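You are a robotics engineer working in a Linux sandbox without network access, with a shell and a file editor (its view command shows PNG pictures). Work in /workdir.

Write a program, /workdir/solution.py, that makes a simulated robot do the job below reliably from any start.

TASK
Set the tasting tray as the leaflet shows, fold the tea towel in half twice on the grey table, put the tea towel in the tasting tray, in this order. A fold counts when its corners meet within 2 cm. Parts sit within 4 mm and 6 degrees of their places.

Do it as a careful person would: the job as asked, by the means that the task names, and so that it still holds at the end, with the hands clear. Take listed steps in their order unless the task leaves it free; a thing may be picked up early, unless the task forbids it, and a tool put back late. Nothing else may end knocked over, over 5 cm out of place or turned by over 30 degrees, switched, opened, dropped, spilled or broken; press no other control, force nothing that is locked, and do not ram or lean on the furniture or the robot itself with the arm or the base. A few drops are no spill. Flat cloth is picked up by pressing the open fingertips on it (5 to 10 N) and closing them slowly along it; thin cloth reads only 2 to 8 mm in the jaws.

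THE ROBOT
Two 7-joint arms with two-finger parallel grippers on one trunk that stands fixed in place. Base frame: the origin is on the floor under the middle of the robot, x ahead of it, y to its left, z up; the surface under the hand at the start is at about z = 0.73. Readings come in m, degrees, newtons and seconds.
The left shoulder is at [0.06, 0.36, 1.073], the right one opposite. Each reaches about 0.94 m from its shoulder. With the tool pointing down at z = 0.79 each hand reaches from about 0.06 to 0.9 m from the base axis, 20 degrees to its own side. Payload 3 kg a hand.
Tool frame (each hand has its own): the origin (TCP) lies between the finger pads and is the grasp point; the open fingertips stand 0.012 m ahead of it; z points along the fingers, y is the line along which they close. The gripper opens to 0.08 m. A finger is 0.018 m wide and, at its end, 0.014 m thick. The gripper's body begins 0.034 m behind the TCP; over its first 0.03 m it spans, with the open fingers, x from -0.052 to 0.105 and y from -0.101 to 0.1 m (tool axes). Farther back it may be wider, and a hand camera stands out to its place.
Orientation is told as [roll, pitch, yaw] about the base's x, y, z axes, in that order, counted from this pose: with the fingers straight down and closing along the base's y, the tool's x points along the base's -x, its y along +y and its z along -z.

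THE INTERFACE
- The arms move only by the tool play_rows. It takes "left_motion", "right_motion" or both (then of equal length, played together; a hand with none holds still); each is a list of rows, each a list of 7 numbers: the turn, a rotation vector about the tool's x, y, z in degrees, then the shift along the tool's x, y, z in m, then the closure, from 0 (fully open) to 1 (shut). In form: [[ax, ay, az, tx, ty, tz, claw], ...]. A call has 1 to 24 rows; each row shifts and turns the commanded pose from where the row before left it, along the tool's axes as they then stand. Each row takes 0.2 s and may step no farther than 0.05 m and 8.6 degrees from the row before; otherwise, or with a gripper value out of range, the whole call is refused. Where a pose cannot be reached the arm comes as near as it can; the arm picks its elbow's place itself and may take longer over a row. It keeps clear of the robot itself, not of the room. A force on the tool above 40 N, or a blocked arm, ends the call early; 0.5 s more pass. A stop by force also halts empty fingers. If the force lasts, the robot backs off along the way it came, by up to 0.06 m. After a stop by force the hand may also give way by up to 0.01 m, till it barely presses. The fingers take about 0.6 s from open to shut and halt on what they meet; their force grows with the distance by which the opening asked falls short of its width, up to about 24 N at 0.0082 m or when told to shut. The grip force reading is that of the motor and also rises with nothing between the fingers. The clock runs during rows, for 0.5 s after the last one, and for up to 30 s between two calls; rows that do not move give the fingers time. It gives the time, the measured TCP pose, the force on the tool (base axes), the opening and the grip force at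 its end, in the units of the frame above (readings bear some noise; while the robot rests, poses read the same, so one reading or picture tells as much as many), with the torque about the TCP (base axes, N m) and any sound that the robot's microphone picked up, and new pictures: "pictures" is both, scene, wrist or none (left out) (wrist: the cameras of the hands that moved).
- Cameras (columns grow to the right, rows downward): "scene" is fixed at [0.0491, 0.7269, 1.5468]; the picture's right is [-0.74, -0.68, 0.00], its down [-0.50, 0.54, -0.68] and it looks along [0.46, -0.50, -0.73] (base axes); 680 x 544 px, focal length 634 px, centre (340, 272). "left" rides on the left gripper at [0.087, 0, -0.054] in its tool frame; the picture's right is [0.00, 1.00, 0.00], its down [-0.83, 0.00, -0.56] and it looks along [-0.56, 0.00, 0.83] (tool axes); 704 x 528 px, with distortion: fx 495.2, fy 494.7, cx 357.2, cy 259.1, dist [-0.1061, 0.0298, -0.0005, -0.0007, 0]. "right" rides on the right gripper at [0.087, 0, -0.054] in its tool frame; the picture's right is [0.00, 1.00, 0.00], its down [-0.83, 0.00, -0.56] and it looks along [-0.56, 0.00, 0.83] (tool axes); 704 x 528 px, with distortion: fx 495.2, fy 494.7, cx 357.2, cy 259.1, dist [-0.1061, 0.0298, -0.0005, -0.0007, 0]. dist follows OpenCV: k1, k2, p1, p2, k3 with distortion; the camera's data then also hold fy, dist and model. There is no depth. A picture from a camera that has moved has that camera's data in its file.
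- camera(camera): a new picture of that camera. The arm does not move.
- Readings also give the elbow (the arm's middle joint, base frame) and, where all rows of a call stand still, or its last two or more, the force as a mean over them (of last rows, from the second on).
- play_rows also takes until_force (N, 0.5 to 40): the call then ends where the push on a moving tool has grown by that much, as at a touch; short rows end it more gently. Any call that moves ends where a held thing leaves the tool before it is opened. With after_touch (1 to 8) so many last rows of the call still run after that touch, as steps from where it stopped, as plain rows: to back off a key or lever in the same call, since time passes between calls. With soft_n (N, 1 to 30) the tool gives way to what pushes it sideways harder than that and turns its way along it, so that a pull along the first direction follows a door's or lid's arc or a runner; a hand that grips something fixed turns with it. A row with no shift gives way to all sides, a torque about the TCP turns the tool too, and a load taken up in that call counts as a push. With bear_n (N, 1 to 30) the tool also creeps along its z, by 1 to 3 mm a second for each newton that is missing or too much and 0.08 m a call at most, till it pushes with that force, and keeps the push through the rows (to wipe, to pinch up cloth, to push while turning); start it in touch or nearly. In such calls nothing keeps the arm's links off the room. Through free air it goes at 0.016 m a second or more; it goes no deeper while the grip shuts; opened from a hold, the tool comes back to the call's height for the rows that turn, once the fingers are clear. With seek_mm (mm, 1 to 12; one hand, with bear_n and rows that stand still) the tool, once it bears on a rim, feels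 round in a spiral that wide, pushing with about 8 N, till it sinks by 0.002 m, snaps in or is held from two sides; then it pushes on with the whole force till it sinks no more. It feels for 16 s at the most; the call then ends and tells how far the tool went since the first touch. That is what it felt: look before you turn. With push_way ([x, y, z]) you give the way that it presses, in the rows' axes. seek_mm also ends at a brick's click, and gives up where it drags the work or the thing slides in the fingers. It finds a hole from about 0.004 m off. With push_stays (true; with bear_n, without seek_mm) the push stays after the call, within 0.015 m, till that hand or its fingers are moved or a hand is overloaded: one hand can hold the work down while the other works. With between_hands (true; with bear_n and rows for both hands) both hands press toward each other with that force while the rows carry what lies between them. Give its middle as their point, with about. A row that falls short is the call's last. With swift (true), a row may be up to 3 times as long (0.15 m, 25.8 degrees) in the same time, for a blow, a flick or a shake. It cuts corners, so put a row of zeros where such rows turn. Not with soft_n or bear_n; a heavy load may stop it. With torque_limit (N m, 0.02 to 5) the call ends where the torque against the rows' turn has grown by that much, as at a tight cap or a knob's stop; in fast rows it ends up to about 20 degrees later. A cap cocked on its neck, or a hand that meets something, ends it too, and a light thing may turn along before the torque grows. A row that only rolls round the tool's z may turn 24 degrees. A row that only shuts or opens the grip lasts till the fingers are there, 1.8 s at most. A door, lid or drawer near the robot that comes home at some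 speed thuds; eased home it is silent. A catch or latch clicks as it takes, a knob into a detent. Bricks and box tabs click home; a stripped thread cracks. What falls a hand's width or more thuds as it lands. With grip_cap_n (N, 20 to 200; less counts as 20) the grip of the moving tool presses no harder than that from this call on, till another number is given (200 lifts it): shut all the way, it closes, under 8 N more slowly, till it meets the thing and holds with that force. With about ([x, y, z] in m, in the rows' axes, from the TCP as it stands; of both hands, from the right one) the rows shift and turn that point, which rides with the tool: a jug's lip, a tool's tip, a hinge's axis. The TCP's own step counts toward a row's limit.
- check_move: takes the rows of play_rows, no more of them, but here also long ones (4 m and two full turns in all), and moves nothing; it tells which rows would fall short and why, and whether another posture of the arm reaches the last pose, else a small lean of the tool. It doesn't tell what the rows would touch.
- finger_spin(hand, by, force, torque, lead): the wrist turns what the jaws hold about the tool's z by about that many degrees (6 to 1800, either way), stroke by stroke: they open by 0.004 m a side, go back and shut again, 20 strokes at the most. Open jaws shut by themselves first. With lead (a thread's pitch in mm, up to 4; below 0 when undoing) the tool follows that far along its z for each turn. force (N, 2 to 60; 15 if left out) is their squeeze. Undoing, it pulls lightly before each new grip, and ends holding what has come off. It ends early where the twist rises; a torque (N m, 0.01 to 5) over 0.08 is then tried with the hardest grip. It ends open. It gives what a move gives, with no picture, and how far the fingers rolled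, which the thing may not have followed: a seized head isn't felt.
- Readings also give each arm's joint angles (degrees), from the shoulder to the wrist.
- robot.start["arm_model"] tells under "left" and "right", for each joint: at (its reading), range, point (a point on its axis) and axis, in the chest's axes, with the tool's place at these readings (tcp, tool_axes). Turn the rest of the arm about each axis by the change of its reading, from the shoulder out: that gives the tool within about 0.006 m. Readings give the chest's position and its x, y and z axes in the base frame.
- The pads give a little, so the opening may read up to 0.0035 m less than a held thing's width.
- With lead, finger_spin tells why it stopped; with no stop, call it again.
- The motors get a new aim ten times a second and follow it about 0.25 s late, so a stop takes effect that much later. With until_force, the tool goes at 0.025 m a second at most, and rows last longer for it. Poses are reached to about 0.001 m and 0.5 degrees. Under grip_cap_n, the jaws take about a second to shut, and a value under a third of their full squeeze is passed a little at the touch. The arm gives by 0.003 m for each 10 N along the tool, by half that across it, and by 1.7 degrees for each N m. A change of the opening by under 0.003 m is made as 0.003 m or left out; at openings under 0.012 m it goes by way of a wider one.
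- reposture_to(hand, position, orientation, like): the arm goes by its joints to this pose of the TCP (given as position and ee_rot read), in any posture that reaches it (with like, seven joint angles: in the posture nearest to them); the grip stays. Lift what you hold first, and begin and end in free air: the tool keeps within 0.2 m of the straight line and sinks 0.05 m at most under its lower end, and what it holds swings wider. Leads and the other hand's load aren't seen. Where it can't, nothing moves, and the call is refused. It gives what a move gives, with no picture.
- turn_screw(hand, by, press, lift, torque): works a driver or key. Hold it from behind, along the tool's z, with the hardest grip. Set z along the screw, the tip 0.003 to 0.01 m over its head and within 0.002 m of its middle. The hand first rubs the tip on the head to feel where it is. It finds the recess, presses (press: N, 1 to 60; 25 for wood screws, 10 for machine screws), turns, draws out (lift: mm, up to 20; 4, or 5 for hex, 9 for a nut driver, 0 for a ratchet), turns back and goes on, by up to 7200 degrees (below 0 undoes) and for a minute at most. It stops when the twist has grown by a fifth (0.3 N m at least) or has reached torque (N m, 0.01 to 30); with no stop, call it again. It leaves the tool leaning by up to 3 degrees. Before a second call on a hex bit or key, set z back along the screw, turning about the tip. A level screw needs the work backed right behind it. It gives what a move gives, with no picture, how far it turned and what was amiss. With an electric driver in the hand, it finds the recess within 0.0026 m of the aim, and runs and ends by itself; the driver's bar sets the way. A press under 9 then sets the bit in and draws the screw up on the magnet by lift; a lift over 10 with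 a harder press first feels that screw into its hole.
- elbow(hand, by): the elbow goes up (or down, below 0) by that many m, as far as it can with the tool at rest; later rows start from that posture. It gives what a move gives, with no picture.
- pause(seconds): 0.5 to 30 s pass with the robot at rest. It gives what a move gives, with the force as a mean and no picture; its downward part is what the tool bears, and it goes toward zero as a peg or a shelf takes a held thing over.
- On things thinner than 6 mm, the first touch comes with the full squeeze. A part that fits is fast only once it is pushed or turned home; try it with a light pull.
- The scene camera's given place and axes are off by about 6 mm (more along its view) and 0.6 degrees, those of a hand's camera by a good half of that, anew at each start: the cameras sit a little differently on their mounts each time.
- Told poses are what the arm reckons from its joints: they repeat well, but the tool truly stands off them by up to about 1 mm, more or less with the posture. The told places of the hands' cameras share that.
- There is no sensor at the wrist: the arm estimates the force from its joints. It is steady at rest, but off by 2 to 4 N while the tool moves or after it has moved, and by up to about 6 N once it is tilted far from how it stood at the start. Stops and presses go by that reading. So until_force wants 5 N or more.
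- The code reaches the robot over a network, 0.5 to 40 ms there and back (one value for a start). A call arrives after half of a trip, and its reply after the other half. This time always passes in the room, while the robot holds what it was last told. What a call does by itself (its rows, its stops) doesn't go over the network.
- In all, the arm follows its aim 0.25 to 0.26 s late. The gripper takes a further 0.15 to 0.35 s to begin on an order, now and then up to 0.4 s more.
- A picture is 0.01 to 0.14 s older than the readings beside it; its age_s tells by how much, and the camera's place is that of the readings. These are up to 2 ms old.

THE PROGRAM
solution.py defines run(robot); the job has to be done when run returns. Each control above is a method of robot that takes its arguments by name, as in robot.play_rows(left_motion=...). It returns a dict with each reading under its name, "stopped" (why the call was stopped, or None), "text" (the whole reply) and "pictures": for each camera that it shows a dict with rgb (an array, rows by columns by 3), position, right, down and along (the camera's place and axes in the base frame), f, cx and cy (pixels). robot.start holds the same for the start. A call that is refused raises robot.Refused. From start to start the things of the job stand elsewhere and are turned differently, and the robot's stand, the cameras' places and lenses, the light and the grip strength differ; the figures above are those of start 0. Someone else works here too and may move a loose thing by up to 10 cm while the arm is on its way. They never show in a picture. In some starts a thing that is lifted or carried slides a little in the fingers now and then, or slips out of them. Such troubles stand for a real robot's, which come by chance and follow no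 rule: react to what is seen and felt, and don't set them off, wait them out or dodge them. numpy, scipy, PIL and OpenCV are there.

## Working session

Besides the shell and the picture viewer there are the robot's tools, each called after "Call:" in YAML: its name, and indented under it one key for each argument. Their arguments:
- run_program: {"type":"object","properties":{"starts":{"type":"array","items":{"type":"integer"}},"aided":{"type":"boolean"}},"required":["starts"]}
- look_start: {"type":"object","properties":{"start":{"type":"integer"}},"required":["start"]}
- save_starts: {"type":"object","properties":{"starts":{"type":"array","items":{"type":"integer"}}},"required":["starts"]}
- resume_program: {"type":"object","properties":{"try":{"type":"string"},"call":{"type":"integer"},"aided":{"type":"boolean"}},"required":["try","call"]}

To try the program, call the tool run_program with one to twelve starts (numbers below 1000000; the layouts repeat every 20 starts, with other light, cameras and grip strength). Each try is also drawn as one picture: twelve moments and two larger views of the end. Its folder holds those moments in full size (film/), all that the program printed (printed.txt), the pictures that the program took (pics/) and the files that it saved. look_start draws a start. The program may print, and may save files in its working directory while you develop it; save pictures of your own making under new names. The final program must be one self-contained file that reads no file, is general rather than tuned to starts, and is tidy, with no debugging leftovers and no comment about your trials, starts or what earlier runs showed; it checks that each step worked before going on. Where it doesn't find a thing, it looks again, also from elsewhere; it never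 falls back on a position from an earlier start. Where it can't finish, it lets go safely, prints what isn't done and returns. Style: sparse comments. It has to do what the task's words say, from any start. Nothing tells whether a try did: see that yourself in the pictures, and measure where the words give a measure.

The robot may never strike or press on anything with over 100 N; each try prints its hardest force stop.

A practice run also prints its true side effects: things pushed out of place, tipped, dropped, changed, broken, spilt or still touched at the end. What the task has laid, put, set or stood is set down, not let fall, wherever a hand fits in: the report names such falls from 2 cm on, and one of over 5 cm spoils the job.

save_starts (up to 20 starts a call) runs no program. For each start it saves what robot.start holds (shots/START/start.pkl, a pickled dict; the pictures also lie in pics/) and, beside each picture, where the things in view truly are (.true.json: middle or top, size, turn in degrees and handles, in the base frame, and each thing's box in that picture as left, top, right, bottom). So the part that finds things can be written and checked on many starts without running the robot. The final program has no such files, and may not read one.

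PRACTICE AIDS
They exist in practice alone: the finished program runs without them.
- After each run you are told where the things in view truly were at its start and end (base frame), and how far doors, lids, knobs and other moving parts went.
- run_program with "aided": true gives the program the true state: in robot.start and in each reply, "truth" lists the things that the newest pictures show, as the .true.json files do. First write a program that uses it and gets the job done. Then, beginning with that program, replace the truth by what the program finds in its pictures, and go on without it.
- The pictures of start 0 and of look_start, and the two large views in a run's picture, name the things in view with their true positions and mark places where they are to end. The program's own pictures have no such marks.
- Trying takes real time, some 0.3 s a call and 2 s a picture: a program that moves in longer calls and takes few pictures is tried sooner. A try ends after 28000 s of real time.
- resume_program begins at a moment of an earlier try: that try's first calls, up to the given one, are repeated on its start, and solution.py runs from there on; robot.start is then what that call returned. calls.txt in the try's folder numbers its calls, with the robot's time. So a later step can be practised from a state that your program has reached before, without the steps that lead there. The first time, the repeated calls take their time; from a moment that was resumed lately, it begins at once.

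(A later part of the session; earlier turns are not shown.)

View /workdir/view/a.png

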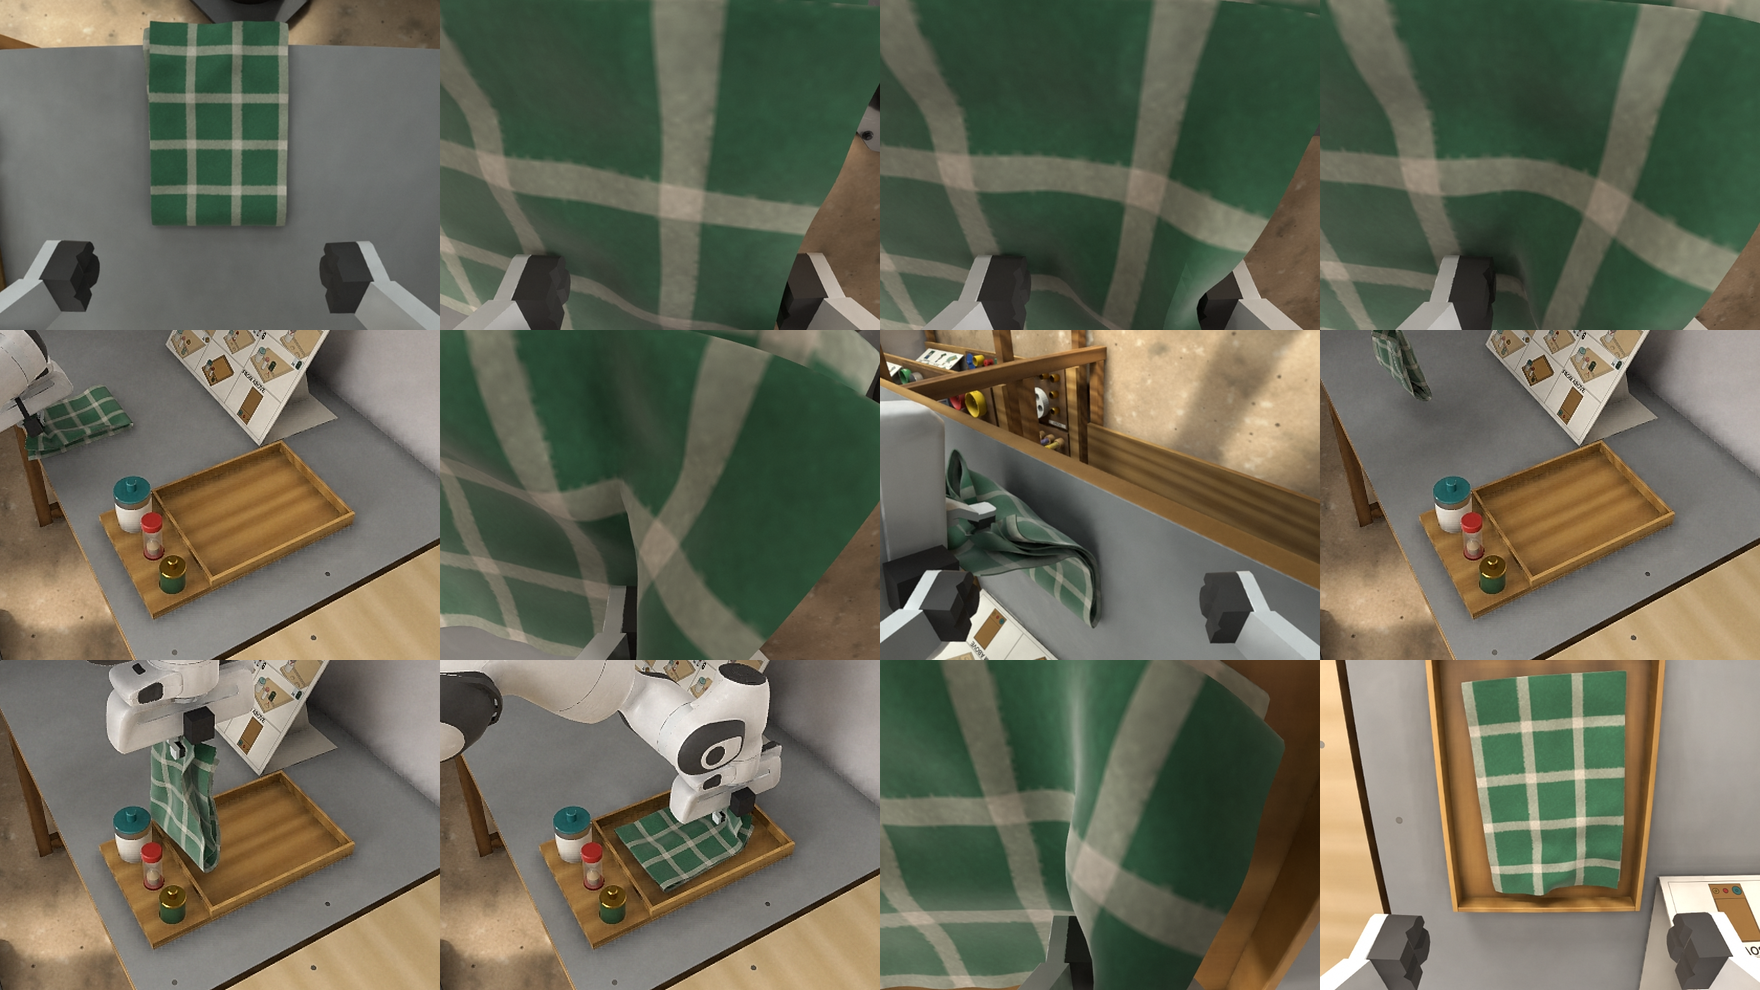

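```bash
cd /workdir; sed -n 19,27p runs/166_start17/trace.txt | cut -c1-250; cat src/10_view.py | sed -n 1,100p; cp -r src bak/src_166
```

```text
#19 647.1 play_rows R[1 [-0.2  2.8  0.6] c0.84] p[ 0.432  -0.0801  0.748 ] r[-15.2   0.3  90. ] f[ 0.4 -1.3  1.1] w0.0133 g1 {} 
#20 652.6 play_rows R[1 [0. 0. 0.] c1.00] p[ 0.4328 -0.0798  0.7497] r[-15.4   0.3  90. ] f[ 0.8 -0.9  4.8] w0.0065 g15 {} 
#21 653.6 pause {'seconds': 0.5} 
#22 653.6 camera {'camera': 'scene'} 
#23 653.6 camera {'camera': 'right'} 
#24 655.2 play_rows R[5 [  0.3 -25.6 -55.2] c1.00] p[ 0.4427 -0.0805  0.8074] r[-15.2   0.3  89.9] f[-1.3 -1.1 -1.3] w0.0061 g14 {} 
#25 658.2 play_rows L[12 [  56.3 -262.9  348.4] c0.00] p[0.3625 0.0811 0.8479] r[-40.    0.3  -0.2] f[1.  1.5 0.8] w0.0796 g0 {} 
#26 658.2 camera {'camera': 'left'} 
#27 662.0 play_rows L[12 [ -56.1  244.8 -363.3] c0.00] p[0.418  0.4519 1.1003] r[-0.2 -0.1  0.2] f[ 0.9  0.6 -0.3] w0.0796 g0 {} 
# ---------------------------------------------------------------- pictures

def sample(image, uv):
    shape = uv.shape[:-1]
    flat = uv.reshape(-1, 2).astype(np.float32)
    grid = np.pad(flat, ((0, -len(flat) % 1024), (0, 0))).reshape(-1, 1024, 2)
    out = cv2.remap(image, grid, None, cv2.INTER_LINEAR, borderMode=cv2.BORDER_REPLICATE)
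    return out.reshape(-1, *image.shape[2:])[:len(flat)].reshape(shape + image.shape[2:])


def camera_frame(picture):
    axes = np.array([picture["right"], picture["down"], picture["along"]], float).T
    return frame(np.array(picture["position"], float), Rotation.from_matrix(axes).as_matrix())


class View:
    """A hand camera's picture. `lens` is the camera's told frame on the tool; `mount` corrects it (shift, turn)."""

    def __init__(self, picture, lens, width, mount):
        told = camera_frame(picture)
        self.hand = told @ np.linalg.inv(lens)
        self.told_place, self.told_axes, self.mount = told[:3, 3], told[:3, :3], mount
        self.rgb = picture["rgb"].astype(np.float32)
        self.focal = np.array([picture["f"], picture.get("fy", picture["f"])])
        self.centre = np.array([picture["cx"], picture["cy"]])
        self.warp = np.array(picture.get("dist", np.zeros(5)), float)
        self.log = np.log(cv2.GaussianBlur(self.rgb, (0, 0), 0.8) + 8)
        self.free = np.zeros(self.rgb.shape[:2], np.float32)
        self.free[2:-2, 2:-2] = 1
        for side in (-1, 1):
            pad = block((-0.012, 0.012), (width / 2 - 0.003, width / 2 + 0.018), (-0.008, 0.015), 1)
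            root = block((-0.014, 0.014), (width / 2 + 0.004, width / 2 + 0.03), (-0.02, -0.012), 1)
            corners = self.project(carried(self.hand, np.r_[pad, root] * [1, side, 1]), True)
            cv2.fillConvexPoly(self.free, cv2.convexHull(corners.astype(np.int32)), 0)

    def pose(self, mount=None):
        mount = self.mount if mount is None else mount
        return (self.told_place + self.told_axes @ mount[:3],
                self.told_axes @ Rotation.from_rotvec(mount[3:]).as_matrix())

    @property
    def place(self):
        return self.pose()[0]

    def project(self, points, far_off=False):
        place, axes = self.pose()
        q = (points - place) @ axes
        depth = np.maximum(q[..., 2], 1e-4)
        x, y = q[..., 0] / depth, q[..., 1] / depth
        r2 = x * x + y * y
        k1, k2, p1, p2, k3 = self.warp
        gain = 1 + r2 * (k1 + r2 * (k2 + r2 * k3))
        uv = np.stack([x * gain + 2 * p1 * x * y + p2 * (r2 + 2 * x * x),
                       y * gain + p1 * (r2 + 2 * y * y) + 2 * p2 * x * y], -1) * self.focal + self.centre
        return np.clip(uv, -2e3, 3e3) if far_off else np.where(r2[..., None] < 2, uv, -50.0)

    def sees(self, points):
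        return sample(self.free, self.project(points)) > 0.99

    def rays(self, uv):
        matrix = np.array([[self.focal[0], 0, self.centre[0]], [0, self.focal[1], self.centre[1]], [0, 0, 1]])
        flat = cv2.undistortPoints(np.asarray(uv, float).reshape(-1, 1, 2), matrix, self.warp).reshape(-1, 2)
        return np.c_[flat, np.ones(len(flat))] @ self.pose()[1].T

    def chart(self, grid, height=0.0):
        """The picture laid on a level plane, and where it is valid."""
        points = grid.points(height)
        uv = self.project(points)
        fineness = grid.cell * self.focal[0] / np.linalg.norm(points.mean((0, 1)) - self.place)
        return sample(cv2.GaussianBlur(self.rgb, (0, 0), max(0.5, 0.4 * fineness)), uv), sample(self.free, uv) > 0.99


class Grid:
    """A level raster; rows run along x and columns along y."""

    def __init__(self, low, high, cell):
        self.low, self.cell = np.array(low[:2], float), cell
        self.shape = tuple(int(n) + 1 for n in (np.array(high[:2]) - self.low) / cell)

    @classmethod
    def around(cls, middle, reach, cell):
        return cls(np.array(middle[:2]) - reach, np.array(middle[:2]) + reach, cell)

    def points(self, height=0.0):
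        xy = self.xy(np.moveaxis(np.indices(self.shape), 0, -1))
        return np.dstack([xy, np.full(self.shape, TABLE + height)])

    def xy(self, index):
        return self.low + np.asarray(index) * self.cell

    def index(self, xy):
        return (np.asarray(xy)[..., :2] - self.low) / self.cell

    def read(self, image, xy):
        return sample(image.astype(np.float32), self.index(xy)[..., ::-1])


def blur(image, sigma):
    return cv2.GaussianBlur(image.astype(np.float32), (0, 0), sigma)
```

```bash
cd /workdir && ls src dev && wc -l src/*.py && cat dev/xb.py
```

```text
dev:
bite.py
core.py
crop.py
curl.py
cz.py
dat.py
dbg.py
e1.py
e2.py
e3.py
e4.py
e5.py
e6.py
ed.py
fall.py
flat.py
fold2.py
held.py
k1.py
k2.py
land.py
last.py
lib.py
load.py
m.py
mkstates.py
mont.py
ph1.py
pics.py
prefold.py
r1.py
r2.py
r3.py
res.sh
show.sh
states.py
strip.py
t1.py
t2.py
t3.py
t4.py
t5.py
t6.py
tl.py
top.py
vis0.py
x1.py
x2.py
xa.py
xb.py
xc.py
xf.py
xg.py
xj.py
xl.py
xm.py
xn.py
xo.py
xp.py
xq.py
xr.py
xs.py
xt.py
xu.py
xv.py
xw.py
zoom.py

src:
00_head.py
10_view.py
20_parts.py
25_fallen.py
30_arms.py
40_tray.py
50_cloth.py
60_towel.py
70_main.py
    85 src/00_head.py
   151 src/10_view.py
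   272 src/20_parts.py
   103 src/25_fallen.py
   315 src/30_arms.py
   434 src/40_tray.py
   138 src/50_cloth.py
   618 src/60_towel.py
    47 src/70_main.py
  2163 total
def run(robot):
    b = restore(robot, RUN)
    f = TowelFolder(b); A = b.arms
    f.place, f.folds, f.lined_up = b.tray.spot(0.17, 0.24), 2, True
    def see():
        c = f.look(); k = c.corners()
        note("LOOK 2", "area %.4f" % c.area, (sides(k) * 1e3).round(), "rag %.0f" % (c.raggedness(k) * 1e3), spy(f, False))
        rec(f, "look", False, corners=k)
        return k
    def trial(k, share, inset, dip, depth, opening=.078, still=-1):
        onward = unit(k[2] + k[3] - k[0] - k[1])
        b.park("left")
        xy = (1 - share) * k[2] + share * k[3] - inset * onward
        note("TRIAL", share, inset, dip, depth, opening, still)
        f.misses = 0
        try:
            f.pinch({"right": Grip(xy, heading(onward) + 90, opening, still * onward, dip)}, depth=depth, least=1)
        except Trouble:
            pass
    def full(k, share, inset, dip, depth, opening=.078, still=-1, path=OVER_WALL):
        onward = unit(k[2] + k[3] - k[0] - k[1]); tray = b.tray
        b.park("left")
        xy = (1 - share) * k[2] + share * k[3] - inset * onward
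        note("FULL", share, inset, dip, depth, opening, still)
        f.pinch({"right": Grip(xy, heading(onward) + 90, opening, still * onward, dip)}, depth=depth)
        note("held", spy(f), A.robot.truth["tea towel"]["top_z"] - A.point("right")[2])
        f.place = tray.spot(0.185, 0)
        f.lead({"right": [at(tray.spot(0.173, left), height) for left, height in path]}, {"right": tray.yaw}, 0.015)
        A.grip(["right"], 0.025)
        A.shift(["right"], np.r_[0.012 * way(tray.yaw - 90), 0.006], 0.006)
        A.shift(["right"], 0.07 * UP, 0.02)
        see()
    def film(k, share, inset, dip, depth, opening=.078, still=-1):
        onward = unit(k[2] + k[3] - k[0] - k[1]); tray = b.tray
        b.park("left")
        xy = (1 - share) * k[2] + share * k[3] - inset * onward
        f.hover({"right": Grip(xy, heading(onward) + 90, opening, still * onward, dip)})
        f.press(["right"], depth); A.look("right")
        for w in (.068, .058, .048, .038, .028, .018, .012, 0):
            A.grip_each({"right": w}, 3, {"right": still * onward}); A.look("right"); note(w, A.width("right"), A.force("right"), A.point("right"))
    def turn(k, ahead=.15, left=.285):
        tray, middle = b.tray, k.mean(0)
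        b.park("left")
        facing = heading(k[1] + k[2] - k[0] - k[3]) + 90
        f.place = tray.spot(ahead, left)
        f.slide("right", middle, facing, [((middle + f.place) / 2 + [0, 0.02], tray.yaw), (f.place, tray.yaw)])
    def cross(k, inset, dip, depth, opening, path):
        onward = unit(k[2] + k[3] - k[0] - k[1]); tray = b.tray
        b.park("left")
        xy = (k[2] + k[3]) / 2 - inset * onward
        note("CROSS", inset, dip, depth, opening)
        f.pinch({"right": Grip(xy, heading(onward) + 90, opening, -onward, dip)}, depth=depth)
        note("held", spy(f))
        f.place = tray.spot(0.185, 0)
        for leg in path:
            f.carry({"right": [(p, f.posture("right", p, tray.yaw + yaw)[1]) for ahead, left, height, yaw in leg for p in [at(tray.spot(ahead, left), height)]]}, 0.015)
            note("leg", spy(f))
        A.grip(["right"], 0.025)
        A.shift(["right"], np.r_[0.012 * way(tray.yaw - 90 + yaw_of(path)), 0.006], 0.006)
        A.shift(["right"], 0.07 * UP, 0.02)
        return see()
    def yaw_of(path): return path[-1][-1][3]
    IN = [(.135,.17,.055,0),(.135,.11,.06,0),(.135,0,.06,0),(.135,-.11,.06,0)]
    SW = [(.135,-.125,.075,5),(.175,-.115,.075,30),(.215,-.07,.065,60),(.24,0,.05,90),(.245,0.005,.028,90)]
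    def lean_axes(lean): return Rotation.from_euler("y", -lean, degrees=True).as_matrix() @ tool(90)
    def to_edge(k, over=.023):
        middle = k.mean(0); b.park("left")
        facing = heading(k[1] + k[2] - k[0] - k[3])
        length = sides(k)[::2].mean()
        f.place = np.array([f.near - over + length / 2, f.right + .27])
        f.slide("right", middle, facing, [(f.place, 0)])
    def clamp(k, lean=30, share=.45, a=.005, h=.006, opening=.06):
        b.park("left")
        y = (k[0] + share * (k[3] - k[0]))[1]
        note("CLAMP", lean, share, a, h, opening, "over", f.near - k[[0, 3], 0])
        axes = lean_axes(lean)
        u = axes[:, 1] * np.sign(axes[0, 1])
        point = at((f.near + a, y), h) - .012 * axes[:, 2] - opening / 2 * u
        A.opening["right"] = opening
        b.travel("right", point + .07 * UP, axes, step=.048)
        A.follow({"right": [(point + .012 * UP, axes)]}, .02)
        A.move("right", point, axes, .004); note(A.point("right") - point, A.force("right")); A.look("right")
        A.grip_each({"right": .02}, 10, {"right": (1, 0)}); note(A.force("right")); A.look("right")
        A.shift(["right"], .003 * UP + .007 * u)
        A.grip(["right"], 0); note("w", A.width("right"), A.force("right"), spy(f)); A.look("right")
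        return y
    def scoop(k, a, steps, share=.42, h=.006):
        b.park("left")
        y = (k[0] + share * (k[3] - k[0]))[1]
        note("SCOOP", a, steps, "over", f.near - k[[0, 3], 0])
        def pose(lean, s, up=0):
            axes = lean_axes(lean)
            u = axes[:, 1] * np.sign(axes[0, 1])
            return at((f.near + a, y), h + up) - .012 * axes[:, 2] - s / 2000 * u, axes
        A.opening["right"] = steps[0][1] / 1000
        b.travel("right", *pose(*steps[0], .06), step=.048)
        A.move("right", *pose(*steps[0], .012), .02)
        for lean, s in steps:
            A.opening["right"] = s / 1000
            A.move("right", *pose(lean, s), .004); note(lean, s, A.width("right"), A.force("right"))
            if s in (steps[1][1], steps[3][1], steps[-2][1]): A.look("right")
        A.grip(["right"], 0); note("w", A.width("right")); A.wait(.5); note("w", A.width("right"), A.force("right"), spy(f)); A.look("right")
        return y
    def scoop2(k, steps, share=.42):
        b.park("left")
        y = (k[0] + share * (k[3] - k[0]))[1]
        note("SCOOP", steps, "over", f.near - k[[0, 3], 0])
        def pose(x, z, lean, s):
            axes = lean_axes(lean)
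            u = axes[:, 1] * np.sign(axes[0, 1])
            return at((f.near + x / 1000, y), z / 1000) - .012 * axes[:, 2] + s / 2000 * u, axes
        A.opening["right"] = steps[0][3] / 1000
        p, axes = pose(*steps[0])
        b.travel("right", p + .06 * UP, axes, step=.048)
        A.move("right", p + .012 * UP, axes, .02)
        for i, st in enumerate(steps):
            A.opening["right"] = st[3] / 1000
            A.move("right", *pose(*st), .004); note(st, A.width("right"), A.force("right"))
            if i in (1, 3, 5): A.look("right")
        A.grip(["right"], 0); note("w", A.width("right")); A.wait(.5); note("w", A.width("right"), A.force("right"), spy(f)); A.look("right")
        A.shift(["right"], np.array([.01, 0, .06]), .015)
        axes = tool(0, 0, -40)
        t = at((f.near, k[0][1]))
        b.travel("left", t - axes @ (LENS + .25 * LENS_AXIS), axes); A.look("left"); note(spy(f, False)); b.park("left")
        return y
    def lay(y, lean=30, path=((.06,.23),(.275,.04)), yaw=-90, back=0):
        tray = b.tray
        f.carry({"right": [(at((f.near + x, y), z), lean_axes(l)) for x, z, l in ((.06, .16, lean), (.11, .26, 0))]}, .018)
        note("hung", spy(f))
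        f.lead({"right": [at(tray.spot(.11, .2), .27)]}, {"right": (90 + yaw) / 2}, .02, LEVEL)
        f.lead({"right": [at(tray.spot(.1, .05), .27), at(tray.spot(path[0][0], 0), .26)]}, {"right": tray.yaw + yaw}, .02, LEVEL)
        A.wait(.5); note("over", spy(f))
        def pose(x, z):
            p = at(tray.spot(x, 0), z)
            axes = lambda l: Rotation.from_euler("y", l, degrees=True).as_matrix() @ tool(tray.yaw + yaw)
            return p, axes(min(range(-30, 61), key=lambda l: abs(l - back) / 100 + 20 * ramp(strain("right", p, axes(l)), 0.7, 3)))
        f.carry({"right": [pose(x, z) for x, z in path]}, .012)
        note("laid", A.now["right_ee_rot"], spy(f)); A.look("right")
        f.place = tray.spot(0.185, 0)
        A.grip(["right"], 0.03)
        A.shift(["right"], np.r_[0.025 * way(tray.yaw), 0.004], 0.006)
        A.shift(["right"], 0.07 * UP, 0.02)
        return see()
    exec(DO, globals(), locals())
```

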